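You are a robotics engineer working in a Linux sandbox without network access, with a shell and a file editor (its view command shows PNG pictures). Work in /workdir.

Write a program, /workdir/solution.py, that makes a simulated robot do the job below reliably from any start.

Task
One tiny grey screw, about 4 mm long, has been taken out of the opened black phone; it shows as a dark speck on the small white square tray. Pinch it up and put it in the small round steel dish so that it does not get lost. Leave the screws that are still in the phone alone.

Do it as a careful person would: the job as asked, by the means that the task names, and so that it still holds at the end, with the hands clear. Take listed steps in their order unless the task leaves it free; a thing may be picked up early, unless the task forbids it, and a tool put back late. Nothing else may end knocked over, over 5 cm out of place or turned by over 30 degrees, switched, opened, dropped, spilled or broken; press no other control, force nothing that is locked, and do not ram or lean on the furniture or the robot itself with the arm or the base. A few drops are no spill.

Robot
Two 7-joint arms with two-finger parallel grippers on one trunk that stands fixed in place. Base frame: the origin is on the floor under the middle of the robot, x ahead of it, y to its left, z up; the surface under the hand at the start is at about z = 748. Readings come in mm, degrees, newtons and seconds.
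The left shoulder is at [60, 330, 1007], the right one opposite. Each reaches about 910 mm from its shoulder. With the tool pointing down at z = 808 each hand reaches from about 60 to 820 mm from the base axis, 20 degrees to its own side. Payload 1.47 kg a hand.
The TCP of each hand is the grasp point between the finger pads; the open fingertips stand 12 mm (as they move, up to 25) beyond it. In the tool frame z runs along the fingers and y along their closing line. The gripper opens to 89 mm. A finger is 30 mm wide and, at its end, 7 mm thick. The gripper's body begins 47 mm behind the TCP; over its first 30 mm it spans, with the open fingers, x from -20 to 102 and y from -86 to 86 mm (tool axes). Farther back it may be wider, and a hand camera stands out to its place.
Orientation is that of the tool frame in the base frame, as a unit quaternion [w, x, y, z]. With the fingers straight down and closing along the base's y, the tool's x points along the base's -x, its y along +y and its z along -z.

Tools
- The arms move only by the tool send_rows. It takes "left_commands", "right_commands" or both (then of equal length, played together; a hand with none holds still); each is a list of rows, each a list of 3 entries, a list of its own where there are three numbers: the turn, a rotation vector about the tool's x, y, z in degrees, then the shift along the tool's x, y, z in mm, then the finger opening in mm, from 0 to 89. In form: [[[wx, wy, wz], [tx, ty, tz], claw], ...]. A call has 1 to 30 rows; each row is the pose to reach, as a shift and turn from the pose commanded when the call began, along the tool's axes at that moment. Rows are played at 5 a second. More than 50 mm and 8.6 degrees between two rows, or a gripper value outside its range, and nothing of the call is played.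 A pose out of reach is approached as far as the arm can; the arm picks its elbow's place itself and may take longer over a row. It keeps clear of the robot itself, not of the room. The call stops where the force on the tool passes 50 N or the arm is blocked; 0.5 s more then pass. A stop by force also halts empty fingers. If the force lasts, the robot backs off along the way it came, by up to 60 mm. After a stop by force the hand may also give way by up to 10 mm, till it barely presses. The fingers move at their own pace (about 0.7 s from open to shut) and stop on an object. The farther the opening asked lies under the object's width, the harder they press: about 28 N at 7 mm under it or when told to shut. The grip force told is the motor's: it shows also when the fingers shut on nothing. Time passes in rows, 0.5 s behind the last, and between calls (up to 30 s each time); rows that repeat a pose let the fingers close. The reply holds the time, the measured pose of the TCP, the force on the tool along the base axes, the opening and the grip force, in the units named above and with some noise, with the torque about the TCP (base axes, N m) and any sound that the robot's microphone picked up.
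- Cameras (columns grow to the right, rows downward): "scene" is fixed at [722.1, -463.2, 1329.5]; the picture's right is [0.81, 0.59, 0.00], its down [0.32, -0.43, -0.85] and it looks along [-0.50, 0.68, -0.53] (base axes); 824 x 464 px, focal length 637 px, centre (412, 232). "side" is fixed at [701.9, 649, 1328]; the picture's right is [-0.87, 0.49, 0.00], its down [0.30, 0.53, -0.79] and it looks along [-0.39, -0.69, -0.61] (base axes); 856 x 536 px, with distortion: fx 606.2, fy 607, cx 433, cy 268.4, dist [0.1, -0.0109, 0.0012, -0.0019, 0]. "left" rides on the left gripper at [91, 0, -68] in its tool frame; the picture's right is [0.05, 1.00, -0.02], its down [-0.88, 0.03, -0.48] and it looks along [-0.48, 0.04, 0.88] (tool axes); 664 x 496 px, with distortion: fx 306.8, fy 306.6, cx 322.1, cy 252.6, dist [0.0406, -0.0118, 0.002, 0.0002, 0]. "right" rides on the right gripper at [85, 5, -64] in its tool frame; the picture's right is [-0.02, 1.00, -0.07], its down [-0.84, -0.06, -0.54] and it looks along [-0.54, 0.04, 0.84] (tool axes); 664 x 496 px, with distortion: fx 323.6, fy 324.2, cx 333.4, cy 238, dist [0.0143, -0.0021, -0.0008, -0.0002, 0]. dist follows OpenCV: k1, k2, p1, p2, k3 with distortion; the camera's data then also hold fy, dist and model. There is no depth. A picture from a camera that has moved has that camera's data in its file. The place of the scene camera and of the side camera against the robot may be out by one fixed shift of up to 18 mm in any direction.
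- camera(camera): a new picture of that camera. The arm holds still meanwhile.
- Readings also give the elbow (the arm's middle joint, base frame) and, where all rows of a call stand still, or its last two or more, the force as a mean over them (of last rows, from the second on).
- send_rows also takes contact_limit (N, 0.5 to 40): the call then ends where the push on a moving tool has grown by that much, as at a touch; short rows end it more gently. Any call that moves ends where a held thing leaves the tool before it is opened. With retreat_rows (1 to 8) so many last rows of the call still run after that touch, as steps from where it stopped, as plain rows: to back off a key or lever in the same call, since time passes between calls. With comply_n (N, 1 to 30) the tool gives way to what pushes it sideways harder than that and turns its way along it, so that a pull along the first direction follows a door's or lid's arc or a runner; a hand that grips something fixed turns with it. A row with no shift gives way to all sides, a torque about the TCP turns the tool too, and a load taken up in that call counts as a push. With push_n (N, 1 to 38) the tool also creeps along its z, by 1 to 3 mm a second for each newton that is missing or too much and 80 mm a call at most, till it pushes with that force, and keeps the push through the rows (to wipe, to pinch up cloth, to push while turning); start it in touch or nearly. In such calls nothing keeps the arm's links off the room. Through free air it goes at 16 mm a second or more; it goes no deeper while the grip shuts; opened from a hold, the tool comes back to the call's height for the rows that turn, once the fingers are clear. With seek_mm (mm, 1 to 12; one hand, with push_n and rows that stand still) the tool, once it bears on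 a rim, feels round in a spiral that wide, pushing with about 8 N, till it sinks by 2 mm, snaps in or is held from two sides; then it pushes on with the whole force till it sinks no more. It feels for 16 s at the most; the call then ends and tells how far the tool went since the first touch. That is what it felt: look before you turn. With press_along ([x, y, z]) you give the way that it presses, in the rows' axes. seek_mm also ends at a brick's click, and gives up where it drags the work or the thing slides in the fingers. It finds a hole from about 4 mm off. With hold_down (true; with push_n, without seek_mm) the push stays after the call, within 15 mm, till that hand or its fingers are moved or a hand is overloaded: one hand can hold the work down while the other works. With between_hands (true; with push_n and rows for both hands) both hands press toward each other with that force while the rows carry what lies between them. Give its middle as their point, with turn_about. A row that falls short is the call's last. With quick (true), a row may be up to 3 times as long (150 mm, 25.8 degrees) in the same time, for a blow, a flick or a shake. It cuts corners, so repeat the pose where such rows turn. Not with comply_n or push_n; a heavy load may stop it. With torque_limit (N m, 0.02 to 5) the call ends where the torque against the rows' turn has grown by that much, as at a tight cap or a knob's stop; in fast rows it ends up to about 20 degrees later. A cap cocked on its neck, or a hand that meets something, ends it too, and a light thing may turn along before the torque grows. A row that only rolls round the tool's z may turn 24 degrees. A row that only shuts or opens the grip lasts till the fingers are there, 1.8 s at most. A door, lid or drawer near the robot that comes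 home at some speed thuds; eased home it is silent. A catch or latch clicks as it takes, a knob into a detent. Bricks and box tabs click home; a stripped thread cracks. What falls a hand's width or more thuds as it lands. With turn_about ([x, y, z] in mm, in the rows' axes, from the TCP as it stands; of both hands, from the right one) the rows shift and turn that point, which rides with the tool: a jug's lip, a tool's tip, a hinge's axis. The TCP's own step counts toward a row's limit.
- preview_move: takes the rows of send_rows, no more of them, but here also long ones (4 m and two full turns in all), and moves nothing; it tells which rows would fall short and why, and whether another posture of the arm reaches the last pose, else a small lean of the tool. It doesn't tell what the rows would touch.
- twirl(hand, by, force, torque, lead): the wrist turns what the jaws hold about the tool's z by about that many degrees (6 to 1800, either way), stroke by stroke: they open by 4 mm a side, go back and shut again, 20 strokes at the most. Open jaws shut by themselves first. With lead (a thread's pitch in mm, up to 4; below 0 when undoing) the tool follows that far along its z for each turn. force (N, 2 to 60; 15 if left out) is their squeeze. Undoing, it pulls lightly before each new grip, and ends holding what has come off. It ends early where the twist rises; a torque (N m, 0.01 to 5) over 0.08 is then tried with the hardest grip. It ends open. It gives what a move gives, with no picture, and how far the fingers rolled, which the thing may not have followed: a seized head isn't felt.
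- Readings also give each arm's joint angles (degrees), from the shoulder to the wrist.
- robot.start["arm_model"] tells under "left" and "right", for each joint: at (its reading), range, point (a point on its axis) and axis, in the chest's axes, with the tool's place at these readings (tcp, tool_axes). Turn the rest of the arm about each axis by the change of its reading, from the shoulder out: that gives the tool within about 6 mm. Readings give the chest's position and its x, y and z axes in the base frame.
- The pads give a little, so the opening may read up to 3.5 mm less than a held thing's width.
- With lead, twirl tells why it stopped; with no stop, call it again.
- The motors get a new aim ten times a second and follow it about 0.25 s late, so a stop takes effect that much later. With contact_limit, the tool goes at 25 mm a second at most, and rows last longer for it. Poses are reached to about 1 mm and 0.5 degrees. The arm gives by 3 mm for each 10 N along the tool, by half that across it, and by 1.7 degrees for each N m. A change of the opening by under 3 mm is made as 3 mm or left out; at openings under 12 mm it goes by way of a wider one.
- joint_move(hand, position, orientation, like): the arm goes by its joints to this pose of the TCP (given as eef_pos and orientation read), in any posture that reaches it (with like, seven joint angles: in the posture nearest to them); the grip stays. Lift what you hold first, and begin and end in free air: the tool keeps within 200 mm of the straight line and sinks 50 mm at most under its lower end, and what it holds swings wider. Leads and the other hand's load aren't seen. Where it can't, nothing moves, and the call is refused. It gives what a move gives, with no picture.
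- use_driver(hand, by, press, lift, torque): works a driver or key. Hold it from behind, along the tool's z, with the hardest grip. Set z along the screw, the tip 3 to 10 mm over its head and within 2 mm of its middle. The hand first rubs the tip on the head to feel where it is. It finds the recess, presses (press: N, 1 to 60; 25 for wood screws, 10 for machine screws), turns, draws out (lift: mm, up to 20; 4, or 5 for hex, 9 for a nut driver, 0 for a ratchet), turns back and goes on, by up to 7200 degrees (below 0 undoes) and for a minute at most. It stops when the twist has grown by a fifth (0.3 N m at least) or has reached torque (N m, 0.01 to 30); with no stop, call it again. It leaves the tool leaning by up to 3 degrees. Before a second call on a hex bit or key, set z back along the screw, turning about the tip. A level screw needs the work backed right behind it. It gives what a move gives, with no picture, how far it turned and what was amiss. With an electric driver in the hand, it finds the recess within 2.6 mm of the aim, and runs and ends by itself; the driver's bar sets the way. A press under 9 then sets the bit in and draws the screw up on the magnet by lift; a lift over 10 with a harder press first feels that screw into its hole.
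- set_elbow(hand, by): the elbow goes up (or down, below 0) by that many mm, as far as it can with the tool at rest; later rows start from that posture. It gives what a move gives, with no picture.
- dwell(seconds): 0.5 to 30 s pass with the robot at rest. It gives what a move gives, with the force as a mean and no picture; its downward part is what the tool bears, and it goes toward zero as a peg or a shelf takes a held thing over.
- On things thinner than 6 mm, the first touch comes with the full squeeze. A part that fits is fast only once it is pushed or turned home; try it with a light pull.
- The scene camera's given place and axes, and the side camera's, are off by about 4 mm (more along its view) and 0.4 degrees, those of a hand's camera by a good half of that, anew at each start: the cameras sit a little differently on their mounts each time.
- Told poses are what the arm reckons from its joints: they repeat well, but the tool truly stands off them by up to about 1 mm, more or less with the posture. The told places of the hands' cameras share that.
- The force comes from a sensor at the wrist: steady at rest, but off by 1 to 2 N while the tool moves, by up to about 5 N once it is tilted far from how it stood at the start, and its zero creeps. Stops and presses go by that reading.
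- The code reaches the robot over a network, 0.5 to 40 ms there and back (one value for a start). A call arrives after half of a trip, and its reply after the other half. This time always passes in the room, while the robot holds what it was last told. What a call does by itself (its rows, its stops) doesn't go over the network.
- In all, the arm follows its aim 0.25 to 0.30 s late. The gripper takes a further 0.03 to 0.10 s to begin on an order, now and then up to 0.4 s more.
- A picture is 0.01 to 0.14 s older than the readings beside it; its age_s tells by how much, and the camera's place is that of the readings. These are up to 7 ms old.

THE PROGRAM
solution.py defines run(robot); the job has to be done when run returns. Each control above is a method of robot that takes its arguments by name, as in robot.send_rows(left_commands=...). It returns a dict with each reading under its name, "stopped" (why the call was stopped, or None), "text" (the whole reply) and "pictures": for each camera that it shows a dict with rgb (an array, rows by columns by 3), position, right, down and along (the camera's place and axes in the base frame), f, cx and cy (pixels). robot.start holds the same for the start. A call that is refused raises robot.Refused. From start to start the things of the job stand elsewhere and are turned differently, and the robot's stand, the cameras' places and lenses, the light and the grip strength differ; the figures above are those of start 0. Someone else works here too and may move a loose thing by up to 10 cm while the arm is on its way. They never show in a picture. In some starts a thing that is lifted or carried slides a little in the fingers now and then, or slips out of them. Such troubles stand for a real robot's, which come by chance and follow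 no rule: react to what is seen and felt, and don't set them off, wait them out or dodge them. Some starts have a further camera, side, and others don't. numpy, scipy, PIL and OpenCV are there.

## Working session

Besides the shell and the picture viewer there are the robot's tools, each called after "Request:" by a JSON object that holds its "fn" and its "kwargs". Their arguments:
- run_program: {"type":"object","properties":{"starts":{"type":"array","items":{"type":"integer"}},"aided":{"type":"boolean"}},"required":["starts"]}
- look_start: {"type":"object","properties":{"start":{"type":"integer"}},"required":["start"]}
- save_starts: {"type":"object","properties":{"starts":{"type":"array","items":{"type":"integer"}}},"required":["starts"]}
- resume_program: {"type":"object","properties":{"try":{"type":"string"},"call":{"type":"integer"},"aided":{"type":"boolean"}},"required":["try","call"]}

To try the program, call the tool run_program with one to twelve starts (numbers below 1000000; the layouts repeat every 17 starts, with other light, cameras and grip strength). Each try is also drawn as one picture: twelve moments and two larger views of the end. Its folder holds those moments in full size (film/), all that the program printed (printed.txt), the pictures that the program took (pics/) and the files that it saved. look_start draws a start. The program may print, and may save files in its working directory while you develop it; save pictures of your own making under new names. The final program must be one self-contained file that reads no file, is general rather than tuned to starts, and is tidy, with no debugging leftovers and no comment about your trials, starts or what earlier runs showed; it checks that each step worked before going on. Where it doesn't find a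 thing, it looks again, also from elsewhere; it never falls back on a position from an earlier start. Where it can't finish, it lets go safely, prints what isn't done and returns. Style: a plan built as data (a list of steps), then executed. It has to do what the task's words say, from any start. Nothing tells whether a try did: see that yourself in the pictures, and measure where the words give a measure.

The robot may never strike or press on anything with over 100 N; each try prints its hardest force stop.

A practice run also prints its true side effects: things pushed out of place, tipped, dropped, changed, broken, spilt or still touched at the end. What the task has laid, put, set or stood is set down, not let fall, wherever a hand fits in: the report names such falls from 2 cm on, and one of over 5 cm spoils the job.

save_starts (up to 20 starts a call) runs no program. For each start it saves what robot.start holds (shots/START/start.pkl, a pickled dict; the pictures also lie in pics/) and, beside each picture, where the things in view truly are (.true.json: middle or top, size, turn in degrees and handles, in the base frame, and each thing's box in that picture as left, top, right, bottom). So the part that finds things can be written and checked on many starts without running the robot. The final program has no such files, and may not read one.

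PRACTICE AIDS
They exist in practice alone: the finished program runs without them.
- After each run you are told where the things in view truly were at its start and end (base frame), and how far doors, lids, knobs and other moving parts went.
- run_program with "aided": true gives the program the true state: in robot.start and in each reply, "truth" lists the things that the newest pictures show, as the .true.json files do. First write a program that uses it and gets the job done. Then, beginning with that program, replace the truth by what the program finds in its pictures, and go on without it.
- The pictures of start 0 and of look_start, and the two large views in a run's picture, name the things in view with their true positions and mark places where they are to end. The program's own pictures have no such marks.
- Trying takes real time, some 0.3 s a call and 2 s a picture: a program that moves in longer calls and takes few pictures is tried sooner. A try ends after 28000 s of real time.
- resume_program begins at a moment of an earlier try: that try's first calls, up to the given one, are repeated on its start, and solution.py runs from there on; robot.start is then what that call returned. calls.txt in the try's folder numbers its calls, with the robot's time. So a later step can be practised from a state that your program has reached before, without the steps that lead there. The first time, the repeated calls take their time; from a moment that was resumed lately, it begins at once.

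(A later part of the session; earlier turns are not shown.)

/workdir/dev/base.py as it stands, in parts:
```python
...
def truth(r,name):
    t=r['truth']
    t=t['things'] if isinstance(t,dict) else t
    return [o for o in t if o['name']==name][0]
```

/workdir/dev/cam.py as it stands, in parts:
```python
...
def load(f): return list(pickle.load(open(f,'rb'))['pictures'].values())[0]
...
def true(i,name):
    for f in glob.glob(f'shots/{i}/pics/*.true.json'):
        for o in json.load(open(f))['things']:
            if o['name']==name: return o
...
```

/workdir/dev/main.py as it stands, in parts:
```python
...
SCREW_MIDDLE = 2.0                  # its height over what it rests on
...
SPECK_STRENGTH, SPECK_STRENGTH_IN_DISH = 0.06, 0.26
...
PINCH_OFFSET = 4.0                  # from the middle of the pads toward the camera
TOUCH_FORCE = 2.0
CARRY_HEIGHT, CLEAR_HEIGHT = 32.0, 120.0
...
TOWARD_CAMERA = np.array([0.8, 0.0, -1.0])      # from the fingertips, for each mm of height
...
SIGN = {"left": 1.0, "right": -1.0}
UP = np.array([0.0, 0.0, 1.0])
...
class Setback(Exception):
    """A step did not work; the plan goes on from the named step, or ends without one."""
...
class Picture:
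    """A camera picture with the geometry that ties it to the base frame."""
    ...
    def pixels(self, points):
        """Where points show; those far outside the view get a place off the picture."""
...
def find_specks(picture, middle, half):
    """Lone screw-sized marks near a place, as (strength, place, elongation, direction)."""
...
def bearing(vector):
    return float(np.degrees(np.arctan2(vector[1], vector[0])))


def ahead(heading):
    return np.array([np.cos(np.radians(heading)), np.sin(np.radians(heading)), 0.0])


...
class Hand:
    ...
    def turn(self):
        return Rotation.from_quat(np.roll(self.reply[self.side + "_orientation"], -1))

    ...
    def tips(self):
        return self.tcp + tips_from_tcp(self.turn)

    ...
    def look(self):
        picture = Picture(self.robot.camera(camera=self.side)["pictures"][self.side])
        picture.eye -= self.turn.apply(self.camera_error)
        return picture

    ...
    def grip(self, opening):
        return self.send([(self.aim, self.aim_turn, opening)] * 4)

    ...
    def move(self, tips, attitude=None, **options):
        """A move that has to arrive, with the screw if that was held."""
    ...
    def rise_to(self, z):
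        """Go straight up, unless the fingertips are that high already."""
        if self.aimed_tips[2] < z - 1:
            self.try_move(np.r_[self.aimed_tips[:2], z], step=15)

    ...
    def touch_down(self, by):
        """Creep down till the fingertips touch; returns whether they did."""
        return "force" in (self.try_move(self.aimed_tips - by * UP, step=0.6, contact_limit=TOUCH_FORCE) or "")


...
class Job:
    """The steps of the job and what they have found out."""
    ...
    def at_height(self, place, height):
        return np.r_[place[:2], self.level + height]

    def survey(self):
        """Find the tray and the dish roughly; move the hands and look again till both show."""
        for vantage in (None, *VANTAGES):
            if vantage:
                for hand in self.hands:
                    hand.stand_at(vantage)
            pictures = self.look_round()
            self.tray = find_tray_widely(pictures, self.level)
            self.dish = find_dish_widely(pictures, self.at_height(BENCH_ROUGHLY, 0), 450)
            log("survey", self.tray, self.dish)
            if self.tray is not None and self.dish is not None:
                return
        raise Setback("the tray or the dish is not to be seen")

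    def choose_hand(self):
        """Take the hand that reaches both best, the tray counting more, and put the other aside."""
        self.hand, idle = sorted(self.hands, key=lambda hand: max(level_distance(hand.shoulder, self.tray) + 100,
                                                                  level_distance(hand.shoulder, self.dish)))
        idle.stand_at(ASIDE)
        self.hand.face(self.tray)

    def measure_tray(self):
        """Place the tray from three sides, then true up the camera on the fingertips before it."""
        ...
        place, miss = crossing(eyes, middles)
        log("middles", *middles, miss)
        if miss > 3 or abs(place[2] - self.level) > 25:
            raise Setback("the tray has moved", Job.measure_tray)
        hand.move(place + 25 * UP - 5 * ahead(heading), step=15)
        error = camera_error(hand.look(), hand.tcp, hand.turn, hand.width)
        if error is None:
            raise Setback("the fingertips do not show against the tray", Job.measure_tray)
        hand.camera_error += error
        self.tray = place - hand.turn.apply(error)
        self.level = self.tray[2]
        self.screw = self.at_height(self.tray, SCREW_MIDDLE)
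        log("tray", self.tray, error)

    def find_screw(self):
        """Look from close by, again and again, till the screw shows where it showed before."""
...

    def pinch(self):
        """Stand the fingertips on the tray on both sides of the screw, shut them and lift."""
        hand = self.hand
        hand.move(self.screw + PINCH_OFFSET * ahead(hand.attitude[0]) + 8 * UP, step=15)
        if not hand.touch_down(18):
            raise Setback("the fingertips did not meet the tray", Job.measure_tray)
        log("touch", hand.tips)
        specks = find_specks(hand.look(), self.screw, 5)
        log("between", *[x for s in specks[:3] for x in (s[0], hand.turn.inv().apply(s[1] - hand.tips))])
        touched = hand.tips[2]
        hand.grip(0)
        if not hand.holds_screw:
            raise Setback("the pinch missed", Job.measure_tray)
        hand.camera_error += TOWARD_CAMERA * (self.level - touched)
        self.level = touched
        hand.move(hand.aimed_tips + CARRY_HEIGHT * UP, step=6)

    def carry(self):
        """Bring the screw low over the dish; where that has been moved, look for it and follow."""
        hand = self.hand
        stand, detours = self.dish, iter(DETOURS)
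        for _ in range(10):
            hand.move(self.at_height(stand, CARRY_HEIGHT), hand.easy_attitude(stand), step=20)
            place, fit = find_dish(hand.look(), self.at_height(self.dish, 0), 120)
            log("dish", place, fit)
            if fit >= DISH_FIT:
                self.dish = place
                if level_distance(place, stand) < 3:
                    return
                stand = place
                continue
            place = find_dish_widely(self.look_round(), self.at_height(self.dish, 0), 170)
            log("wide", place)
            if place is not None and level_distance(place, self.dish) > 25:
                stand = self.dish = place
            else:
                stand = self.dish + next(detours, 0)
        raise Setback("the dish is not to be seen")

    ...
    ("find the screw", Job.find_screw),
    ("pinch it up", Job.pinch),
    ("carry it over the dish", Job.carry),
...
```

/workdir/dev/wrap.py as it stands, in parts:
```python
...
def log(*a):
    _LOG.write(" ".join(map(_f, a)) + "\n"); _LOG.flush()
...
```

```bash
cd /workdir && python - <<'E'
import glob,json,collections
c=collections.Counter()
for f in glob.glob('/workdir/shots/*/pics/*.true.json'):
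    d=json.load(open(f))
    d=d if isinstance(d,list) else d.get('things',d)
    for t in d: c[t['name']]+=1
print(c)
E
grep -h -o "screw=\[[^]]*\]t\?[0-9]*" runs/014_*/log.txt runs/018_*/log.txt | awk -F']' '{print $2}' | sort | uniq -c; for d in runs/014_* runs/018_*; do grep -m1 -o "screw=\[[^]]*\]t\?[0-9]*" $d/log.txt; done | tr '\n' ' '; cat dev/tab.py; cat dev/expC.py; python - <<'E'
import pickle
s=pickle.load(open('/workdir/runs/018_start105/snap010.pkl','rb'))
for t in s['truth']: print(t)
E
```

```text
Counter({'phone': 1204, 'wrist strap': 384, 'screw dish': 240, 'battery tray': 220, 'bottle cap': 180, 'phone frame': 156, 'distilled water bottle': 140, 'key tag': 140, 'swivel cap': 128, 'back cover': 120, 'blue cross screwdriver': 104, 'orange screwdriver': 104, 'long brush': 84, 'blue star screwdriver': 84, 'phone screen': 60, 'key ring': 52, 'glitter phone': 32, 'black screwdriver': 32, 'start key': 24, 'batteries drawer': 16, 'bath lid': 12, 'new battery': 8, 'spare battery': 4, 'ultrasonic bath': 4, 'swabs drawer': 4, 'cameras drawer': 4, 'boards drawer': 4, 'keys drawer': 4, 'speakers drawer': 4})
    102 
      8 t1
      3 t10
      2 t12
      3 t16
      1 t17
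      2 t18
      2 t19
      6 t2
      1 t20
      2 t24
      1 t27
      5 t3
      6 t4
      2 t5
      1 t6
      1 t7
     15 t79
     11 t80
screw=[322, -83, 750] screw=[359, -59, 760] screw=[379, 152, 757] screw=[407, 125, 745] screw=[312, -100, 746] screw=[425, 57, 752] screw=[465, -121, 759] screw=[375, -69, 760] screw=[458, -254, 755] screw=[587, -14, 753] screw=[422, 196, 759] screw=[343, -71, 751] screw=[432, -170, 748] screw=[322, -83, 750] screw=[359, -59, 760] screw=[417, 117, 758] screw=[465, -121, 759] screw=[467, -37, 745] screw=[469, 70, 746] screw=[432, -170, 748] screw=[417, 117, 758] screw=[465, -121, 759] screw=[458, -254, 755] screw=[587, -14, 753] import sys,glob,re,numpy as np
def vecs(l): return [np.array(eval(v)) for v in re.findall(r'\[[^]]*\]',l)]
for d in sorted(glob.glob(f'runs/{sys.argv[1]}_start*'),key=lambda d:int(d.split('start')[1])):
    L=open(d+'/log.txt').read().split('\n'); g=lambda k:[l for l in L if l.startswith(k)]
    o=[d.split('start')[1]]
    try:
        tr=vecs(g('tray')[-1]); to=vecs(g('touch')[-1])[0]
        o+=['dz %.1f'%(tr[0][2]-to[2]),'miss',g('middles')[-1].split()[-1],'sp',g('specks')[-1].split()[1],g('specks')[-1].split()[5]]
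        for k in('between',):
            l=g(k)[-1]; o+=[k[:2]]+([l.split()[1],vecs(l)[0][:2]] if '[' in l else ['-'])
        i=L.index(g('dish ')[-1]); td=np.array(eval(re.findall(r'dish=(\[[^]]*\])',L[i-1])[0]))
        o+=['derr',np.round(vecs(L[i])[0]-td,1)[:2],L[i].split()[-1]]
        l=g('lowered')[-1]; o+=['low %.1f'%(vecs(l)[0][2]-to[2]),l.split()[-1]]
        l=g('in dish')[-1].split(); o+=['in',l[2]]
        o+=['w',sorted({l.split(' w ')[1][:3] for l in g('  ROW') if float(l.split(' w ')[1].split()[0])<6})]
    except Exception as e: o+=['..']
    print(*o,*[l[6:] for l in g('PRINT') if 'Done:' not in l],*g('REFUSED'))

def _run(robot):
    job = Job(robot)
    job.survey(); job.choose_hand(); job.measure_tray(); job.find_screw()
    hand = job.hand
    h = job.heading
    log("GO", hand.try_move(job.dish + 40 * UP, hand.easy_attitude(job.dish), step=20), hand.easy_attitude(job.dish), hand.reply[hand.side + "_joint angles"])
    for off in (0, 1, -1, 1.5, -1.5, 2, -2, 2.5, -2.5, 3, -3, 4, -4):
        job.find_screw()
        hand.move(job.screw + 4 * ahead(h) + off * ahead(h + 90) + 7 * UP); hand.touch_down(16)
        sp = find_specks(hand.look(), job.screw, 5)
        hand.grip(0); w = hand.width
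        hand.rise(10); hand.look()
        log("RESULT", off, hand.turn.inv().apply(sp[0][1] - hand.tips)[1] if sp else None, w, hand.width)
        if hand.holds_screw:
            hand.touch_down(16); hand.grip(14)
        hand.rise(20)
{'name': 'loose screw', 'centre': [465.0, -121.0, 759.0], 'size': [3.0, 3.0, 4.0], 'yaw': 97.0, 'tilt': 0, 'foot_top_z': [758.0, 761.0]}
{'name': 'screw dish', 'centre': [787.0, 92.0, 765.0], 'size': [54.0, 53.0, 13.0], 'yaw': -55.0, 'tilt': 0, 'foot_top_z': [758.0, 771.0]}
{'name': 'battery tray', 'centre': [465.0, -121.0, 758.0], 'size': [78.0, 89.0, 3.0], 'yaw': 97.0, 'tilt': 0, 'foot_top_z': [757.0, 760.0]}
{'name': 'wrist strap', 'centre': [791.0, -181.0, 766.0], 'corners': [[723.0, -197.0, 772.0], [865.0, -185.0, 765.0], [863.0, -165.0, 765.0], [721.0, -178.0, 772.0]], 'top_z': 783.0, 'own_corners': [[865.0, -185.0, 765.0], [863.0, -165.0, 765.0], [863.0, -165.0, 763.0], [865.0, -185.0, 763.0]], 'lies_open': 0.54}
{'name': 'wrist strap', 'centre': [800.0, -158.0, 764.0], 'corners': [[735.0, -161.0, 771.0], [865.0, -178.0, 759.0], [868.0, -156.0, 760.0], [737.0, -139.0, 772.0]], 'top_z': 785.0, 'own_corners': [[865.0, -178.0, 760.0], [868.0, -156.0, 760.0], [868.0, -157.0, 759.0], [865.0, -178.0, 759.0]], 'lies_open': 0.61}
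{'name': 'back cover', 'centre': [809.0, -59.0, 762.0], 'size': [76.0, 157.0, 8.0], 'yaw': -134.0, 'tilt': 180, 'foot_top_z': [758.0, 766.0]}
{'name': 'key tag', 'centre': [812.0, -185.0, 759.0], 'moves': 'turns', 'axis': [0.59, -0.81, 0.0], 'pivot': [848.0, -197.0, 759.0], 'now': -0.3, 'shut_open': [-85.0, 85.0]}
{'name': 'phone', 'centre': [765.0, -314.0, 797.0], 'size': [73.0, 150.0, 10.0], 'yaw': 136.0, 'tilt': 90, 'foot_top_z': [761.0, 834.0]}
{'name': 'phone', 'centre': [772.0, -322.0, 798.0], 'size': [75.0, 157.0, 10.0], 'yaw': 136.0, 'tilt': 90, 'foot_top_z': [761.0, 836.0]}
{'name': 'phone', 'centre': [782.0, -326.0, 798.0], 'size': [74.0, 155.0, 9.0], 'yaw': 136.0, 'tilt': 90, 'foot_top_z': [761.0, 835.0]}
{'name': 'phone', 'centre': [789.0, -333.0, 798.0], 'size': [75.0, 158.0, 10.0], 'yaw': 136.0, 'tilt': 90, 'foot_top_z': [761.0, 836.0]}
{'name': 'phone frame', 'centre': [798.0, -338.0, 799.0], 'size': [77.0, 156.0, 9.0], 'yaw': 136.0, 'tilt': 90, 'foot_top_z': [761.0, 837.0]}
{'name': 'phone', 'centre': [810.0, -341.0, 794.0], 'size': [67.0, 146.0, 12.0], 'yaw': 136.0, 'tilt': 90, 'foot_top_z': [761.0, 828.0]}
{'name': 'key ring', 'centre': [875.0, -172.0, 760.0], 'size': [26.0, 32.0, 5.0], 'yaw': 93.0, 'tilt': 0, 'foot_top_z': [758.0, 762.0]}
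{'name': 'phone', 'centre': [821.0, -342.0, 793.0], 'size': [64.0, 135.0, 7.0], 'yaw': 136.0, 'tilt': 90, 'foot_top_z': [761.0, 825.0]}
{'name': 'phone', 'centre': [824.0, -351.0, 799.0], 'size': [76.0, 152.0, 7.0], 'yaw': 136.0, 'tilt': 90, 'foot_top_z': [761.0, 837.0]}
```

```bash
cd /workdir && ls runs | grep 'start2$'; for d in runs/*_start2; do echo $d; [ -f $d/log.txt ] && grep -o "dish=\[[^]]*\]" $d/log.txt | uniq -c; done; python dev/tab.py 018 | cut -c1-170; cat dev/expB.py
```

```text
002_start2
003_start2
004_start2
005_start2
008_start2
009_start2
018_start2
runs/002_start2
runs/003_start2
runs/004_start2
runs/005_start2
runs/008_start2
      3 dish=[534, 31, 763]
runs/009_start2
      8 dish=[534, 31, 763]
      2 dish=[531, 32, 763]
runs/018_start2
     14 dish=[534, 31, 763]
2 dz 2.6 miss 0.35 sp 0.29 1.38 be 0.13 [ 4.9 -0.1] derr [-0.6 -0.6] 0.72 low 4.0 0.57 in 0.39 w ['2.4']
15 dz 4.3 miss 0.41 sp 0.16 1.26 be 0.33 [6.1 0.2] derr [-0.6 -1.6] 0.69 low 3.5 0.56 in 0.50 w ['2.2']
16 dz 0.2 miss 0.28 sp 0.33 1.23 be 0.41 [ 4.4 -1.3] derr [ 1.4 -1.6] 0.75 low 3.6 0.60 in 0.53 w ['2.4']
20 dz -0.5 miss 0.49 sp 0.37 1.37 be 0.48 [ 4.3 -0.3] derr [ 1.4 -0.6] 0.71 low 3.8 0.49 in 0.79 w ['2.3']
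23 dz 0.4 miss 0.17 sp 0.37 1.40 be 0.35 [ 4.6 -0.4] derr [0.7 0.7] 0.79 low 3.6 0.56 in 0.94 w ['2.3']
24 dz 2.3 miss 0.12 sp 0.27 1.61 be 0.06 [ 4.  -0.4] derr [ 0.4 -1.6] 0.76 low 3.4 0.54 in 0.78 w ['2.4']
101 dz -1.1 miss 0.27 sp 0.31 1.30 be 0.35 [5.3 0.5] derr [1.4 0.4] 0.73 low 3.7 0.58 in 0.63 w ['2.4']
102 dz 2.3 miss 0.08 sp 0.33 1.15 be 0.28 [ 5.7 -0.6] derr [0.4 0.4] 0.62 low 4.0 0.53 in 0.50 w ['2.3']
103 dz 1.9 miss 0.15 sp 0.23 1.59 be 0.11 [5.3 0.8] derr [1.4 0.4] 0.63 low 3.7 0.56 in 0.45 w ['2.4']
104 dz 2.7 miss 0.39 sp 0.19 1.56 be 0.10 [ 6.8 -1.5] derr [0.4 0.4] 0.72 low 4.0 0.58 in 0.53 w ['2.4']
105 dz 3.4 miss 0.27 sp 0.06 2.24 be 0.37 [ 3.6 -1.1] .. pinch it up: the pinch missed pinch it up: the pinch missed pinch it up: the pinch missed pinch it up: the pinch 
106 dz 1.1 miss 0.25 sp 0.28 1.22 be 0.30 [4.3 0.1] derr [ 0.4 -0.6] 0.67 low 4.3 0.58 in 0.43 w ['2.4']

def _cov(s):
    e, d = s[2], np.radians(s[3])
    R = np.array([[np.cos(d), -np.sin(d)], [np.sin(d), np.cos(d)]])
    return R @ np.diag([e, 1 / e]) @ R.T
def _run(robot):
    rng = np.random.default_rng(2)
    job = Job(robot)
    job.survey(); job.choose_hand(); job.measure_tray(); job.find_screw()
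    hand = job.hand
    h0 = job.heading
    hand.move(job.screw + 4 * ahead(h0) + 7 * UP); hand.touch_down(16)
    level = hand.tips[2]
    hand.camera_error += np.array([75, 0, -93]) / 93 * (job.tray[2] - level)
    job.tray[2] = level; job.screw[2] = level + 1.2
    hand.grip(0); hand.rise(10)
    spot = job.tray.copy()
    bench = hand.side == "right"
    if bench:
        hand.rise(25)
        log("GO", hand.try_move(job.dish + 40 * UP, hand.easy_attitude(job.dish), step=20), hand.reply[hand.side + "_joint angles"])
        spot = job.tray + (0, 110, 0)
        hand.move(spot + 32 * UP, (h0, 0)); hand.move(spot + 8 * UP); hand.touch_down(16); level = spot[2] = hand.tips[2]; hand.rise(8)
    job.screw[2] = level + 1.2
    for trial, (push, rel) in enumerate([(6, 0), (6, 0), (6, 90)] * 5):
        if hand.holds_screw:
            if not bench: spot[:2] = robot.truth["battery tray"]["centre"][:2]
            place = spot + np.r_[rng.uniform(-2, 2, 2), 2]
            hand.move(place + 10 * UP, (h0 + SIGN[hand.side] * rng.uniform(0, 160), 22))
            hand.move(place)
            hand.grip(8); hand.rise(20)
            job.screw[:2] = place[:2]
        hand.opening = 14
        covs = []; pl = []
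        for h in (h0, h0 + 60 * SIGN[hand.side], h0 + 120 * SIGN[hand.side]):
            hand.move(job.screw + 45 * ahead(h) + 18 * UP, (h, 0))
            robot.truth.pop("loose screw", None)
            pic = hand.look()
            if "loose screw" not in robot.truth: log("LOST"); return
            job.screw[:2] = robot.truth["loose screw"]["centre"][:2]
            s = (find_specks(pic, job.screw, 5) or [(0, job.screw.copy(), 1, 0)])[0]
            covs.append(_cov(s)); log("S", h, *s); pl.append(s[1])
        job.screw = np.mean(pl, axis=0)
        w, v = np.linalg.eigh(sum(covs))
        axis = bearing(v[:, 1]) + rel
        h = h0 + SIGN[hand.side] * ((SIGN[hand.side] * (axis - h0)) % 180)
        hand.move(job.screw + 18 * UP, (h, 0))
        hand.opening = 9
        hand.move(job.screw + 4 * UP)
        hand.touch_down(12)
        z = hand.tips[2]
        still = lambda o: (hand.aim, hand.aim_turn, o)
        st = hand.send([still(9)] * 4 + [still(5)] * 6 + [still(1.8)] * 4, push_n=push)
        w1 = hand.width; z1 = hand.tips[2]; f1 = hand.reply[hand.side + "_contact_force"][2]; g = hand.reply[hand.side + "_grasp_force"]
        hand.rise(15); w2 = hand.width
        hand.grip(0)
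        log("RESULT", trial, rel, "tilt", robot.truth["loose screw"].get("tilt"), "el", np.sqrt(w[1] / w[0]), "touch", z - level, z1 - level, "g", g, "w", w1, w2, hand.width, (st or "")[-22:])
        if not hand.holds_screw:
            hand.grip(14)
```

```bash
cd /workdir && for n in 002 003 004 005; do echo == $n; ls runs/${n}_start2 | tr '\n' ' '; python - <<E
import glob,pickle
for f in sorted(glob.glob('runs/${n}_start2/*.pkl')):
    try:
        s=pickle.load(open(f,'rb'))
        s=s if isinstance(s,dict) else {}
        print(f[-11:],[(t['name'][-5:],t['centre']) for t in s.get('truth',[]) if t['name'] in('screw dish',)],end='; ')
    except Exception as e: print(e)
E
done 2>&1 | cut -c1-900; python - <<'E'
import json,glob
for n in (2,19,36,53):
    d=json.load(open(glob.glob(f'/workdir/shots/{n}/pics/*scene*.true.json')[0]))
    d=d if isinstance(d,list) else d.get('things',d)
    print(n,[(t['name'],t['centre']) for t in d if t['name'] in('screw dish','battery tray')])
E
```

```text
== 002
calls.txt film film.png pics printed.txt snap01.pkl snap02.pkl snap03.pkl snap04.pkl snap05.pkl snap06.pkl snap07.pkl snap08.pkl snap09.pkl snap10.pkl solution.py /snap01.pkl [(' dish', [534.0, 31.0, 763.0])]; /snap02.pkl [(' dish', [534.0, 31.0, 763.0])]; /snap03.pkl [(' dish', [534.0, 31.0, 763.0])]; /snap04.pkl [(' dish', [534.0, 31.0, 763.0])]; /snap05.pkl [(' dish', [534.0, 31.0, 763.0])]; /snap06.pkl [(' dish', [534.0, 31.0, 763.0])]; /snap07.pkl [(' dish', [534.0, 31.0, 763.0])]; /snap08.pkl [(' dish', [534.0, 31.0, 763.0])]; /snap09.pkl [(' dish', [534.0, 31.0, 763.0])]; /snap10.pkl [(' dish', [534.0, 31.0, 763.0])]; == 003
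calls.txt film film.png pics printed.txt snap01.pkl snap02.pkl snap03.pkl snap04.pkl snap05.pkl snap06.pkl snap07.pkl snap08.pkl snap09.pkl snap10.pkl snap11.pkl solution.py /snap01.pkl [(' dish', [534.0, 31.0, 763.0])]; /snap02.pkl [(' dish', [534.0, 31.0, 763.0])]; /snap03.pkl [(' dish', [534.0, 31.0, 763.0])]; /snap04.pkl [(' dish', [534.0, 31.0, 763.0])]; /snap05.pkl [(' dish', [534.0, 31.0, 763.0])]; /snap06.pkl [(' dish', [534.0, 31.0, 763.0])]; /snap07.pkl [(' dish', [577.0, 76.0, 763.0])]; /snap08.pkl [(' dish', [602.0, 101.0, 763.0])]; /snap09.pkl [(' dish', [602.0, 101.0, 763.0])]; /snap10.pkl [(' dish', [602.0, 101.0, 763.0])]; /snap11.pkl [(' dish', [602.0, 101.0, 763.0])]; == 004
calls.txt film film.png pics printed.txt snap01.pkl snap02.pkl snap03.pkl snap04.pkl snap05.pkl snap06.pkl snap07.pkl snap08.pkl snap09.pkl snap10.pkl snap11.pkl snap12.pkl snap13.pkl snap14.pkl snap15.pkl snap16.pkl snap17.pkl solution.py /snap01.pkl [(' dish', [534.0, 31.0, 763.0])]; /snap02.pkl [(' dish', [534.0, 31.0, 763.0])]; /snap03.pkl [(' dish', [534.0, 31.0, 763.0])]; /snap04.pkl [(' dish', [534.0, 31.0, 763.0])]; /snap05.pkl [(' dish', [534.0, 31.0, 763.0])]; /snap06.pkl [(' dish', [534.0, 31.0, 763.0])]; /snap07.pkl [(' dish', [534.0, 31.0, 763.0])]; /snap08.pkl [(' dish', [534.0, 31.0, 763.0])]; /snap09.pkl [(' dish', [534.0, 31.0, 763.0])]; /snap10.pkl [(' dish', [534.0, 31.0, 763.0])]; /snap11.pkl [(' dish', [534.0, 31.0, 763.0])]; /snap12.pkl [(' dish', [534.0, 31.0, 763.0])]; /snap13.pkl [(' dish', [534.0, 31.0, 763.0])]; /snap14.pkl [(' dish', [534.0, 31.0, 763.0])]; /s
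calls.txt film film.png pics printed.txt snap01.pkl snap02.pkl solution.py /snap01.pkl [(' dish', [534.0, 31.0, 763.0])]; /snap02.pkl [(' dish', [534.0, 31.0, 763.0])]; 
2 [('screw dish', [534.0, 31.0, 763.0]), ('battery tray', [417.0, 117.0, 756.0])]
19 [('screw dish', [534.0, 31.0, 763.0]), ('battery tray', [417.0, 117.0, 756.0])]
36 [('screw dish', [534.0, 31.0, 763.0]), ('battery tray', [417.0, 117.0, 756.0])]
53 [('screw dish', [534.0, 31.0, 763.0]), ('battery tray', [417.0, 117.0, 756.0])]
```

```bash
cd /workdir && cp dev/main.py dev/main_v18.py && python - <<'E'
s=open('dev/main.py').read()
a=s.index('    def pinch(self):'); b=s.index('    def carry(self):')
s=s[:a]+'''    def straddle(self):
        """Stand the fingertips on the tray with the screw midway between them, or it would topple."""
        hand = self.hand
        along, across = ahead(hand.attitude[0]), ahead(hand.attitude[0] + 90)
        hand.move(self.screw + PINCH_OFFSET * along + 8 * UP, step=15)
        for _ in range(5):
            hand.move(hand.aimed_tips + across * (across @ (self.screw - hand.tips)))
            if not hand.touch_down(22):
                raise Setback("the fingertips did not meet the tray", Job.measure_tray)
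            self.true_up(TOWARD_CAMERA * (self.level - hand.tips[2]))
            log("touch", hand.tips, across @ (self.screw - hand.tips))
            specks = find_specks(hand.look(), self.screw, 3)
            log("between", *[x for s in specks[:3] for x in (s[0], hand.turn.inv().apply(s[1] - hand.tips))])
            if specks and specks[0][0] > SPECK_STRENGTH:
                self.screw = specks[0][1]
            if abs(across @ (self.screw - hand.tips)) < PINCH_TOLERANCE:
                return
            hand.move(hand.aimed_tips + 3 * UP)
        raise Setback("the screw is not midway between the fingers", Job.measure_tray)

    def pinch(self):
        hand = self.hand
        hand.grip(0)
        if not hand.holds_screw:
            raise Setback("the pinch missed", Job.measure_tray)
        hand.move(hand.aimed_tips + CARRY_HEIGHT * UP, step=6)

'''+s[b:]
s=s.replace('''        hand.camera_error += error
        self.tray = place - hand.turn.apply(error)
        self.level = self.tray[2]
        self.screw = self.at_height(self.tray, SCREW_MIDDLE)
''','''        self.tray, self.screw = place, place + SCREW_MIDDLE * UP
        self.true_up(error)
''')
s=s.replace('''    def survey(self):''','''    def true_up(self, error):
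        """Correct the place of the hand's camera, and with it what that has measured."""
        self.hand.camera_error += error
        shift = self.hand.turn.apply(error)
        self.tray, self.screw = self.tray - shift, self.screw - shift
        self.level = self.tray[2]

    def survey(self):''')
s=s.replace('''TOUCH_FORCE = 2.0''','''PINCH_TOLERANCE = 0.6
TOUCH_FORCE = 2.0''')
s=s.replace('''    ("pinch it up", Job.pinch),''','''    ("set the fingers round it", Job.straddle),
    ("pinch it up", Job.pinch),''')
open('dev/main.py','w').write(s)
E
cat > dev/expD.py <<'E'

def _cov(s):
    e, d = s[2], np.radians(s[3])
    R = np.array([[np.cos(d), -np.sin(d)], [np.sin(d), np.cos(d)]])
    return R @ np.diag([e, 1 / e]) @ R.T
def _locate(job, robot, h0):
    hand = job.hand; covs = []; pl = []
    hand.opening = 14
    for h in (h0, h0 + 60 * SIGN[hand.side], h0 + 120 * SIGN[hand.side]):
        hand.move(job.screw + 45 * ahead(h) + 18 * UP, (h, 0))
        robot.truth.pop("loose screw", None)
        pic = hand.look()
        if "loose screw" not in robot.truth: raise Setback("LOST")
        t = robot.truth["loose screw"]
        job.screw[:2] = t["centre"][:2]
        s = (find_specks(pic, job.screw, 5) or [(0, job.screw.copy(), 1, 0)])[0]
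        covs.append(_cov(s)); pl.append(s[1])
    job.screw = np.mean(pl, axis=0)
    w, v = np.linalg.eigh(sum(covs))
    log("LOC", job.screw, np.sqrt(w[1] / w[0]), bearing(v[:, 1]), t)
    return bearing(v[:, 1])
def _run(robot):
    rng = np.random.default_rng(2)
    job = Job(robot)
    job.survey(); job.choose_hand(); job.measure_tray(); job.find_screw(); job.straddle(); job.pinch()
    hand = job.hand
    h0 = hand.attitude[0]
    job.screw[2] = job.level + 1.2
    for trial, (force, rel) in enumerate([(2, 0), (4, 0), (2, 90), (8, 0)]):
        if hand.holds_screw:
            place = job.tray + np.r_[rng.uniform(-2, 2, 2), 2]
            hand.move(place + 10 * UP, (h0 + SIGN[hand.side] * rng.uniform(0, 160), 22))
            hand.move(place)
            hand.grip(8); hand.rise_to(job.level + 22)
            job.screw[:2] = place[:2]
        axis = _locate(job, robot, h0) + rel
        h = h0 + SIGN[hand.side] * ((SIGN[hand.side] * (axis - h0)) % 180)
        hand.move(job.screw + 18 * UP, (h, 0))
        hand.opening = 9
        hand.move(job.screw + 4 * UP)
        hand.move(hand.aimed_tips + (job.screw - hand.tips) * (1, 1, 0))
        hand.touch_down(12)
        log("AT", hand.turn.inv().apply(job.screw - hand.tips))
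        try:
            r = robot.twirl(hand=hand.side, by=-6, force=force, lead=-0.1)
            log("TEXT", [l for l in r["text"].split("\n") if not l.startswith(("right", "chest", "left_joint", "left_elb", "left_ft", "left_ori"))])
            hand.reply = r; hand.aim, hand.aim_turn = hand.tcp, hand.turn; hand.opening = hand.width
        except robot.Refused as e: log("TEXT refused", e)
        hand.rise_to(job.level + 15); w = hand.width; hand.look()
        log("RESULT", trial, force, rel, w, hand.reply[hand.side + "_grasp_force"], robot.truth["loose screw"]["centre"])
        if w < 5: hand.grip(0); log("RESULT2", hand.width)
E
cat dev/main.py dev/wrap.py dev/expD.py > solution.py
```

```text
(no output)
```

Request:
{"fn": "run_program", "kwargs": {"starts": [2], "aided": true}}

```text
start 2: the program ran to its end; ended at 141 s after 83 calls; force stops 1, the hardest at 50 N; side effects: the hand isn't clear of plate screw; picture: runs/019_start2/film.png
truly, at the start (base frame, mm): screw dish middle [534.0, 31.0, 763.0], turned 71.0 degrees; battery tray middle [417.0, 117.0, 756.0], turned 88.0 degrees; bottle cap middle [574.0, 472.0, 891.0], turned 83.0 degrees; wrist strap middle [622.0, -185.0, 764.0], its own corners [[694.0, -200.0, 763.0], [695.0, -180.0, 763.0], [695.0, -180.0, 762.0], [694.0, -200.0, 762.0]], 54% lying open; wrist strap middle [634.0, -164.0, 763.0], its own corners [[696.0, -193.0, 759.0], [702.0, -173.0, 759.0], [702.0, -173.0, 757.0], [696.0, -193.0, 757.0]], 61% lying open; key tag middle [642.0, -193.0, 758.0], turned to -0.3 degrees (shut -85.0, open 85.0); back cover middle [659.0, -67.0, 760.0], turned -143.0 degrees; phone middle [545.0, -373.0, 795.0], turned 152.0 degrees; distilled water bottle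 middle [574.0, 472.0, 825.0], turned 83.0 degrees; phone middle [555.0, -378.0, 796.0], turned 152.0 degrees; phone middle [565.0, -377.0, 796.0], turned 152.0 degrees; phone middle [574.0, -381.0, 796.0], turned 152.0 degrees; phone frame middle [584.0, -381.0, 796.0], turned 152.0 degrees; key ring middle [706.0, -190.0, 758.0], turned 84.0 degrees; phone middle [596.0, -380.0, 792.0], turned 152.0 degrees; phone middle [606.0, -375.0, 791.0], turned 152.0 degrees
truly, at the end (base frame, mm): screw dish middle [534.0, 31.0, 763.0], turned 71.0 degrees; battery tray middle [426.0, 113.0, 756.0], turned 91.0 degrees; swivel cap middle [678.0, 129.0, 763.0], turned to 0.0 degrees (shut 0.0, open 360.0); black screwdriver middle [715.0, 67.0, 763.0], turned -60.0 degrees; back cover middle [659.0, -67.0, 760.0], turned -143.0 degrees; long brush middle [697.0, 176.0, 762.0], turned 7.0 degrees; phone middle [545.0, -373.0, 795.0], turned 152.0 degrees; phone middle [555.0, -378.0, 796.0], turned 152.0 degrees; phone middle [565.0, -377.0, 796.0], turned 152.0 degrees; wrist strap middle [634.0, -164.0, 763.0], its own corners [[696.0, -193.0, 759.0], [702.0, -173.0, 759.0], [702.0, -173.0, 757.0], [696.0, -193.0, 757.0]], 61% lying open; phone middle [574.0, -381.0, 796.0], turned 152.0 degrees; phone frame middle [584.0, -381.0, 796.0], turned 152.0 degrees; wrist strap middle [622.0, -185.0, 764.0], its own corners [[694.0, -200.0, 763.0], [695.0, -180.0, 763.0], [695.0, -180.0, 762.0], [694.0, -200.0, 762.0]], 54% lying open; tweezer leg middle [778.0, 126.0, 761.0], turned to -0.0 degrees (shut 0.0, open 4.0); tweezers middle [787.0, 127.0, 757.0], turned 28.0 degrees; phone middle [596.0, -380.0, 792.0], turned 152.0 degrees
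truly, parts that move: key tag turns from -85 (shut) to 85 (open) degrees: -0.3 at the start, -0.3 to -0.3 on the way, -0.3 at the end; swivel cap turns from 0 (shut) to 360 (open) degrees: 0 at the start, 0 to 0 on the way, 0 at the end; swivel cap turns from 0 (shut) to 360 (open) degrees: 0 at the start, 0 to 0 on the way, 0 at the end; swivel cap turns from 0 (shut) to 360 (open) degrees: -0 at the start, -0 to -0 on the way, -0 at the end; swivel cap turns from 0 (shut) to 360 (open) degrees: 0 at the start, 0 to 0 on the way, 0 at the end; tweezer leg turns from 0 (shut) to 4 (open) degrees: -0 at the start, -0 to -0 on the way, -0 at the end
```

```bash
cd /workdir && grep -E "^(touch|between|LOC|AT|TEXT|RESULT)" runs/019_start2/log.txt | cut -c1-900
```

```text
touch [419.3, 116.8, 756.1] -0.28
between 0.12 [3.5, -0.1, -2.0]
LOC [421.6, 106.4, 757.3] 1.75 106.47 {'name': 'loose screw', 'centre': [422.0, 106.0, 757.0], 'size': [3.0, 3.0, 4.0], 'yaw': -174.0, 'tilt': 79, 'foot_top_z': [755.0, 759.0]}
AT [-0.1, -0.1, -1.4]
TEXT ['time_s: 58.5', 'left_eef_pos: [421.2, 106.3, 782.5]', 'left_contact_force: [-0.6, -0.2, 1.0]', 'left_mean force: [-0.58, -0.34, 1.39]', 'left_gripper_width: 0.0', 'left_grasp_force: 22.4', 'fingers rolled: 0.0', 'strokes: 0', 'stopped: the jaws are shut, and hold nothing']
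RESULT 0 2 0 0.00 21.70 [422.0, 106.0, 757.0]
RESULT2 0.00
LOC [427.7, 105.8, 757.3] 1.62 147.76 {'name': 'loose screw', 'centre': [428.0, 105.0, 757.0], 'size': [3.0, 3.0, 4.0], 'yaw': -96.0, 'tilt': 79, 'foot_top_z': [755.0, 759.0]}
AT [-0.3, -0.0, -1.1]
TEXT ['time_s: 91.2', 'left_eef_pos: [428.4, 105.2, 782.7]', 'left_contact_force: [0.1, -0.3, -0.2]', 'left_gripper_width: 0.0', 'left_grasp_force: 22.7', 'stops so far: 1, the hardest at 50 N', 'stopped: the force on the tool passed its limit at 50 N (the readings are from after the stop); the commanded pose is now the measured one', 'fingers rolled: 0.0', 'strokes: 1']
RESULT 1 4 0 0.00 22.70 [431.0, 105.0, 757.0]
RESULT2 0.00
LOC [430.4, 104.9, 757.3] 1.50 174.10 {'name': 'loose screw', 'centre': [431.0, 105.0, 757.0], 'size': [3.0, 3.0, 4.0], 'yaw': 108.0, 'tilt': 80, 'foot_top_z': [755.0, 759.0]}
AT [0.4, 0.9, -1.1]
TEXT ['time_s: 115.4', 'left_eef_pos: [431.6, 105.2, 782.7]', 'left_contact_force: [0.0, -0.2, 0.6]', 'left_mean force: [0.11, -0.25, 1.35]', 'left_gripper_width: 0.0', 'left_grasp_force: 23.0', 'stops so far: 1, the hardest at 50 N', 'fingers rolled: 0.0', 'strokes: 0', 'stopped: the jaws are shut, and hold nothing']
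RESULT 2 2 90 0.00 23.30 [431.0, 105.0, 757.0]
RESULT2 0.00
LOC [431.8, 105.5, 757.3] 1.50 55.19 {'name': 'loose screw', 'centre': [432.0, 106.0, 757.0], 'size': [3.0, 3.0, 4.0], 'yaw': 170.0, 'tilt': 79, 'foot_top_z': [755.0, 759.0]}
AT [-0.1, -0.2, -1.0]
TEXT ['time_s: 138.8', 'left_eef_pos: [431.6, 105.4, 782.6]', 'left_contact_force: [-0.5, -0.2, 0.5]', 'left_mean force: [-0.48, -0.17, 1.01]', 'left_gripper_width: 0.0', 'left_grasp_force: 22.8', 'stops so far: 1, the hardest at 50 N', 'fingers rolled: 0.0', 'strokes: 0', 'stopped: the jaws are shut, and hold nothing']
RESULT 3 8 0 0.00 22.70 [432.0, 106.0, 757.0]
RESULT2 0.00
```

```bash
cd /workdir && for d in runs/01[0-35-7]_*; do [ -f $d/log.txt ] && grep -q RESULT $d/log.txt && echo $d && grep -h "for trial\|push_n=" $d/solution.py | cut -c1-170 && grep RESULT $d/log.txt | cut -c8-130; done
```

```text
runs/011_start11
    for trial in range(12):
0 elong 1.99 axis 62.23 touch 0.00 w 0.00 0.00 None
1 elong 1.91 axis 66.81 touch -0.10 w 0.00 0.00 None
2 elong 1.77 axis 104.60 touch -0.20 w 0.00 0.00 None
3 elong 1.86 axis 96.14 touch -0.20 w 0.00 0.00 None
4 elong 1.81 axis 73.04 touch 1.90 w 0.00 0.00 None
5 elong 2.69 axis 47.33 touch 1.00 w 0.00 0.00 None
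6 elong 2.65 axis 47.28 touch -0.20 w 0.00 0.00 None
7 elong 2.55 axis -135.88 touch -0.10 w 0.00 0.00 None
8 elong 2.58 axis 45.41 touch -0.10 w 0.00 0.00 None
9 elong 2.71 axis 46.90 touch 1.00 w 0.00 0.00 None
10 elong 2.56 axis 47.21 touch -0.20 w 0.00 0.00 None
11 elong 2.69 axis 46.09 touch -0.10 w 0.00 0.00 None
runs/012_start11
    for trial, (push, rel) in enumerate([(8,0),(8,0),(5,0),(5,0),(3,0),(3,0),(12,0),(12,0),(8,90),(5,90),(8,45),(5,45)]):
        st = hand.send([still(14)] * 6 + [still(0)] * 4, push_n=push); hand.opening = 0
0 8 0 elong 1.89 axis 76.02 touch -0.20 0.00 F 8.60 w 1.60 0.00 None
1 8 0 elong 1.85 axis 66.51 touch -0.30 -0.20 F 7.90 w 1.60 0.00 None
2 5 0 elong 1.83 axis 45.50 touch -0.00 1.00 F 4.90 w 0.00 0.00 None
3 5 0 elong 1.96 axis -146.65 touch 1.90 0.90 F 4.00 w 0.00 0.00 None
4 3 0 elong 1.87 axis -145.47 touch 1.90 1.20 F 4.10 w 0.00 0.00 None
5 3 0 elong 1.99 axis -146.41 touch 1.80 1.10 F 2.60 w 0.00 0.00 None
6 12 0 elong 2.01 axis -149.01 touch 1.80 1.20 F 0.50 w 0.00 0.00 stopped in row 8 (left hand): the force on the tool passe
7 12 0 elong 1.85 axis -150.46 touch 1.80 1.30 F 0.60 w 0.00 0.00 stopped in row 8 (left hand): the force on the tool passe
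8 8 90 elong 2.03 axis -70.45 touch 2.10 1.00 F 8.50 w 0.00 0.00 None
9 5 90 elong 2.00 axis -70.48 touch 1.90 1.00 F 5.00 w 0.00 0.00 None
10 8 45 elong 1.87 axis -115.70 touch 2.00 0.80 F 9.60 w 0.00 0.00 None
11 5 45 elong 1.81 axis -116.85 touch 1.80 1.30 F 5.80 w 0.00 0.00 None
runs/013_start11
    for trial, (push, rel) in enumerate([(p, r) for p in (10, 20, 4, 30) for r in (90, 0, 45)] * 2):
        st = hand.send([still(14)] * 6 + [still(0)] * 4, push_n=push); hand.opening = 0
0 10 90 elong 1.08 axis 243.57 touch 0.30 -0.30 F 10.70 w 3.60 3.60 None
1 10 0 elong 2.13 axis 68.63 touch 0.60 -0.40 F 9.00 w 2.00 2.00 None
2 10 45 elong 1.69 axis 121.36 touch 0.30 -0.50 F 8.10 w 2.40 2.40 None
3 20 90 elong 2.31 axis 162.21 touch 0.40 -0.30 F 19.40 w 2.80 2.80 None
4 20 0 elong 1.31 axis -159.20 touch 0.30 1.20 F 20.30 w 0.00 0.00 None
5 20 45 elong 1.65 axis -96.67 touch 0.20 1.10 F 20.10 w 0.00 0.00 None
6 4 90 elong 1.09 axis 139.50 touch 0.20 1.60 F 1.30 w 0.00 0.00 stopped in row 9 (left hand): the held thing left the tool
7 4 0 elong 2.37 axis -136.94 touch 0.20 0.10 F -0.50 w 5.60 0.00 stopped in row 7 (left hand): the force on the tool passe
8 4 45 elong 1.86 axis 218.89 touch 0.30 1.50 F 4.00 w 0.00 0.00 None
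9 30 90 elong 1.62 axis -84.86 touch 0.40 0.40 F 1.10 w 14.00 0.00 stopped in row 5 (left hand): the force on the tool pass
10 30 0 elong 1.19 axis -168.65 touch 0.20 1.60 F 3.40 w 0.00 0.00 stopped in row 7 (left hand): the force on the tool pass
11 30 45 elong 1.21 axis -107.68 touch 0.40 0.40 F -0.50 w 14.40 0.00 stopped in row 6 (left hand): the force on the tool p
12 10 90 elong 1.61 axis -81.62 touch 0.40 2.80 F 0.40 w 0.00 0.00 stopped in row 9 (left hand): the force on the tool pass
13 10 0 elong 1.27 axis -170.29 touch 0.30 -0.10 F 11.20 w 1.60 0.00 None
14 10 45 elong 2.10 axis -96.53 touch 0.30 1.20 F 11.00 w 0.00 0.00 None
15 20 90 elong 1.87 axis 150.86 touch 0.40 -0.50 F 20.50 w 2.40 2.40 None
16 20 0 elong 1.14 axis 159.26 touch 0.40 1.00 F 18.20 w 0.00 0.00 None
17 20 45 elong 1.84 axis 122.50 touch 0.20 1.50 F 3.30 w 0.00 0.00 stopped in row 7 (left hand): the force on the tool pass
18 4 90 elong 2.17 axis 165.90 touch 0.50 -0.20 F 8.00 w 3.60 3.60 None
19 4 0 elong 2.28 axis -176.88 touch 0.40 -0.40 F 3.40 w 2.00 2.00 None
20 4 45 elong 1.14 axis -109.96 touch 0.30 -0.50 F 3.30 w 1.20 1.20 None
21 30 90 elong 2.08 axis 153.14 touch 0.20 2.40 F 5.00 w 0.00 0.00 stopped in row 7 (left hand): the force on the tool pass
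22 30 0 elong 2.03 axis -166.20 touch 0.20 0.30 F 1.40 w 14.00 0.00 stopped in row 5 (left hand): the force on the tool pas
23 30 45 elong 1.09 axis 156.90 touch 0.20 -0.20 F 29.90 w 4.80 1.20 None
runs/015_start6
0 1.16 2.30 2.30
1 -1.18 2.30 2.30
-1 0.85 0.00 0.00
runs/016_start6
    for trial, (push, rel) in enumerate([(6, 0), (6, 0), (6, 90)] * 5):
        st = hand.send([still(9)] * 4 + [still(5)] * 6 + [still(1.8)] * 4, push_n=push)
0 0 tilt 0 el 1.30 touch 0.53 0.04 g 24.50 w 2.30 2.30 2.30 
1 0 tilt 0 el 1.33 touch 0.62 0.24 g 24.50 w 2.30 2.30 2.30 
runs/017_start6
    for trial, (push, rel) in enumerate([(6, 0), (6, 0), (6, 90)] * 5):
        st = hand.send([still(9)] * 4 + [still(5)] * 6 + [still(1.8)] * 4, push_n=push)
0 0 tilt 79 el 1.19 touch 0.11 1.14 g 22.00 w 0.00 2.00 0.00 
1 0 tilt 79 el 1.33 touch 0.11 -0.39 g 24.60 w 2.30 2.30 2.30 
2 90 tilt 79 el 1.64 touch 0.29 0.95 g 21.60 w 0.00 2.00 0.00 
3 0 tilt 80 el 1.75 touch -0.07 -0.38 g 0.10 w 3.50 2.30 0.00 s now the measured one
runs/017_start8
    for trial, (push, rel) in enumerate([(6, 0), (6, 0), (6, 90)] * 5):
        st = hand.send([still(9)] * 4 + [still(5)] * 6 + [still(1.8)] * 4, push_n=push)
0 0 tilt 80 el 1.89 touch -0.23 1.60 g 0.10 w 1.90 1.90 0.00 s now the measured one
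1 0 tilt 79 el 1.72 touch 1.68 1.21 g 0.40 w 2.80 2.50 0.00 
2 90 tilt 79 el 1.51 touch 1.59 0.97 g 0.00 w 1.60 1.60 0.00 
3 0 tilt 79 el 1.80 touch 1.70 0.62 g 0.10 w 1.20 1.20 0.00 
4 0 tilt 80 el 1.96 touch 1.80 0.96 g 0.10 w 1.60 1.60 0.00 
5 90 tilt 79 el 1.64 touch 1.84 1.20 g 0.60 w 2.80 2.50 0.00 
6 0 tilt 79 el 1.79 touch 1.66 0.86 g 0.10 w 1.60 1.60 0.00 
7 0 tilt 80 el 1.73 touch 1.69 1.17 g 1.10 w 0.30 2.50 0.00 
8 90 tilt 79 el 1.87 touch 1.78 0.57 g 0.10 w 1.20 1.20 0.00 
9 0 tilt 80 el 1.72 touch 1.75 0.96 g 22.10 w 0.00 1.90 0.00 
10 0 tilt 79 el 1.89 touch 1.70 1.20 g 21.90 w 0.00 1.90 0.00 
11 90 tilt 79 el 1.67 touch 1.47 1.29 g 0.10 w 1.60 1.20 0.00 
12 0 tilt 79 el 1.79 touch 1.75 0.97 g 21.90 w 0.00 1.90 0.00 
13 0 tilt 79 el 1.54 touch 1.80 0.98 g 22.40 w 0.00 1.90 0.00 
14 90 tilt 79 el 1.60 touch 1.70 1.24 g 0.00 w 1.60 1.90 0.00 
```

```bash
cd /workdir && for d in runs/01[1-35-7]_*; do echo $d $(grep -o "limit at [0-9]* N" $d/log.txt | awk '{print $3}'); done; grep -E "CAM|RESULT" runs/015_start6/log.txt | tail -14 | cut -c1-70; grep -B6 -A1 "RESULT -1" runs/015_start6/log.txt | cut -c1-150
```

```text
runs/011_start11
runs/012_start11 50 50 50 50
runs/013_start11 50 50 50 50 63 63 70 70 65 65 50 50 55 55 56 70 56
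runs/015_start6 50
runs/016_start6
runs/016_start7
runs/017_start6 93
runs/017_start8
  CAM 5 right screw=[458, -254, 755] dish=[653, 105, 760] tray=[458, -
  CAM 6 right screw=[458, -254, 755] dish=[653, 105, 760] tray=[458, -
  CAM 7 right screw=[458, -254, 755] dish=[653, 105, 760] tray=[458, -
  CAM 8 right dish=[653, 105, 760] tray=[458, -254, 754]
RESULT 0 1.16 2.30 2.30
  CAM 9 right screw=[459, -253, 755] dish=[653, 105, 760] tray=[459, -
  CAM 10 right screw=[459, -253, 755] dish=[653, 105, 760] tray=[459, 
  CAM 11 right dish=[653, 105, 760] tray=[459, -253, 754]
RESULT 1 -1.18 2.30 2.30
  CAM 12 right screw=[458, -254, 755]t79 dish=[653, 105, 760] tray=[45
  CAM 13 right screw=[458, -254, 755]t79 dish=[653, 105, 760] tray=[45
  CAM 14 right screw=[408, -271, 755]t79 dish=[653, 105, 760] tray=[41
RESULT -1 0.85 0.00 0.00
  CAM 15 right screw=[408, -271, 755]t79 dish=[653, 105, 760] tray=[41
  ROW r 56.50 [463.0, -255.2, 785.9] F 0.10 w 13.90 j7 -104.20 
  ROW r 59.90 [463.1, -255.4, 779.1] F 0.00 w 13.90 j7 -104.20  row 14 (right hand): the force on the tool changed by as much as was asked; the
  CAM 13 right screw=[458, -254, 755]t79 dish=[653, 105, 760] tray=[459, -251, 754]
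  ROW r 60.90 [462.8, -255.5, 780.8] F 0.00 w 0.00 j7 -104.20  row 2 (right hand): the force on the tool passed its limit at 50 N (the reading
  ROW r 62.20 [462.7, -255.3, 790.4] F 0.20 w 0.00 j7 -104.80 
  CAM 14 right screw=[408, -271, 755]t79 dish=[653, 105, 760] tray=[411, -254, 754]
RESULT -1 0.85 0.00 0.00
  ROW r 64.00 [463.0, -256.2, 810.5] F 0.00 w 0.00 j7 -105.10 
```

```bash
cd /workdir && cat > dev/off2.py <<'E'
import sys,glob,pickle,re,numpy as np,cv2
sys.path.insert(0,'dev')
import main as M
out=[]
for d,n in [('018_start101',8),('018_start23',8),('018_start24',11),('017_start6',13)]:
    s=pickle.load(open(f'runs/{d}/snap{n:03d}.pkl','rb')); p=M.Picture(list(s['pictures'].values())[0])
    tr=[t for t in s['truth'] if t['name']=='battery tray'] or [t for t in s['truth'] if t['name']=='screw dish']
    c=np.array(tr[0]['centre']); c[2]=tr[0]['foot_top_z'][0]+2
    im=p.rgb.copy()
    for st,pl,e,_ in M.find_specks(p,c,110):
        if st>0.06 and e<2.4:
            u=p.pixels(pl).astype(int); cv2.circle(im,tuple(map(int,u)),9,(255,0,0),1); cv2.putText(im,'%.2f'%st,(int(u[0])+9,int(u[1])),0,0.4,(255,255,0),1)
    out.append(cv2.resize(im,(664,496)))
cv2.imwrite('dev/m.png',np.vstack([np.hstack(out[:2]),np.hstack(out[2:])])[...,::-1])
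E
python dev/off2.py; python - <<'E'
import glob,json,numpy as np
res={}
for n in range(17):
    T={}
    for f in glob.glob(f'/workdir/shots/{n}/pics/*.true.json'):
        d=json.load(open(f)); d=d if isinstance(d,list) else d.get('things',d)
        for t in d:
            if 'centre' in t: T[t['name'],tuple(t['centre'])]=t
    g=lambda k:[np.array(t['centre']) for t in T.values() if t['name']==k][0]
    tray,dish=g('battery tray'),g('screw dish')
    for t in T.values():
        if 'foot_top_z' in t:
            h=t['foot_top_z'][1]-tray[2]; c=np.array(t['centre'])
            r=res.setdefault((t['name'],int(h>25)),[0,1e9,1e9]); r[0]=max(r[0],h); r[1]=min(r[1],np.hypot(*(c-tray)[:2])); r[2]=min(r[2],np.hypot(*(c-dish)[:2]))
for k,v in res.items(): print(k[0],np.round(v))
E
```

```text
screw dish [ 14. 145.   0.]
battery tray [  2.   0. 145.]
back cover [  8. 249. 136.]
bottle cap [142. 381. 196.]
phone [ 79. 235. 247.]
key ring [  5. 399. 249.]
distilled water bottle [139. 381. 196.]
phone frame [ 79. 257. 273.]
phone screen [ 77. 284. 294.]
long brush [ 11. 271. 106.]
blue cross screwdriver [ 12. 301. 188.]
orange screwdriver [ 12. 235. 140.]
blue star screwdriver [ 12. 318. 197.]
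black screwdriver [ 14. 333. 135.]
glitter phone [ 88. 329. 502.]
```

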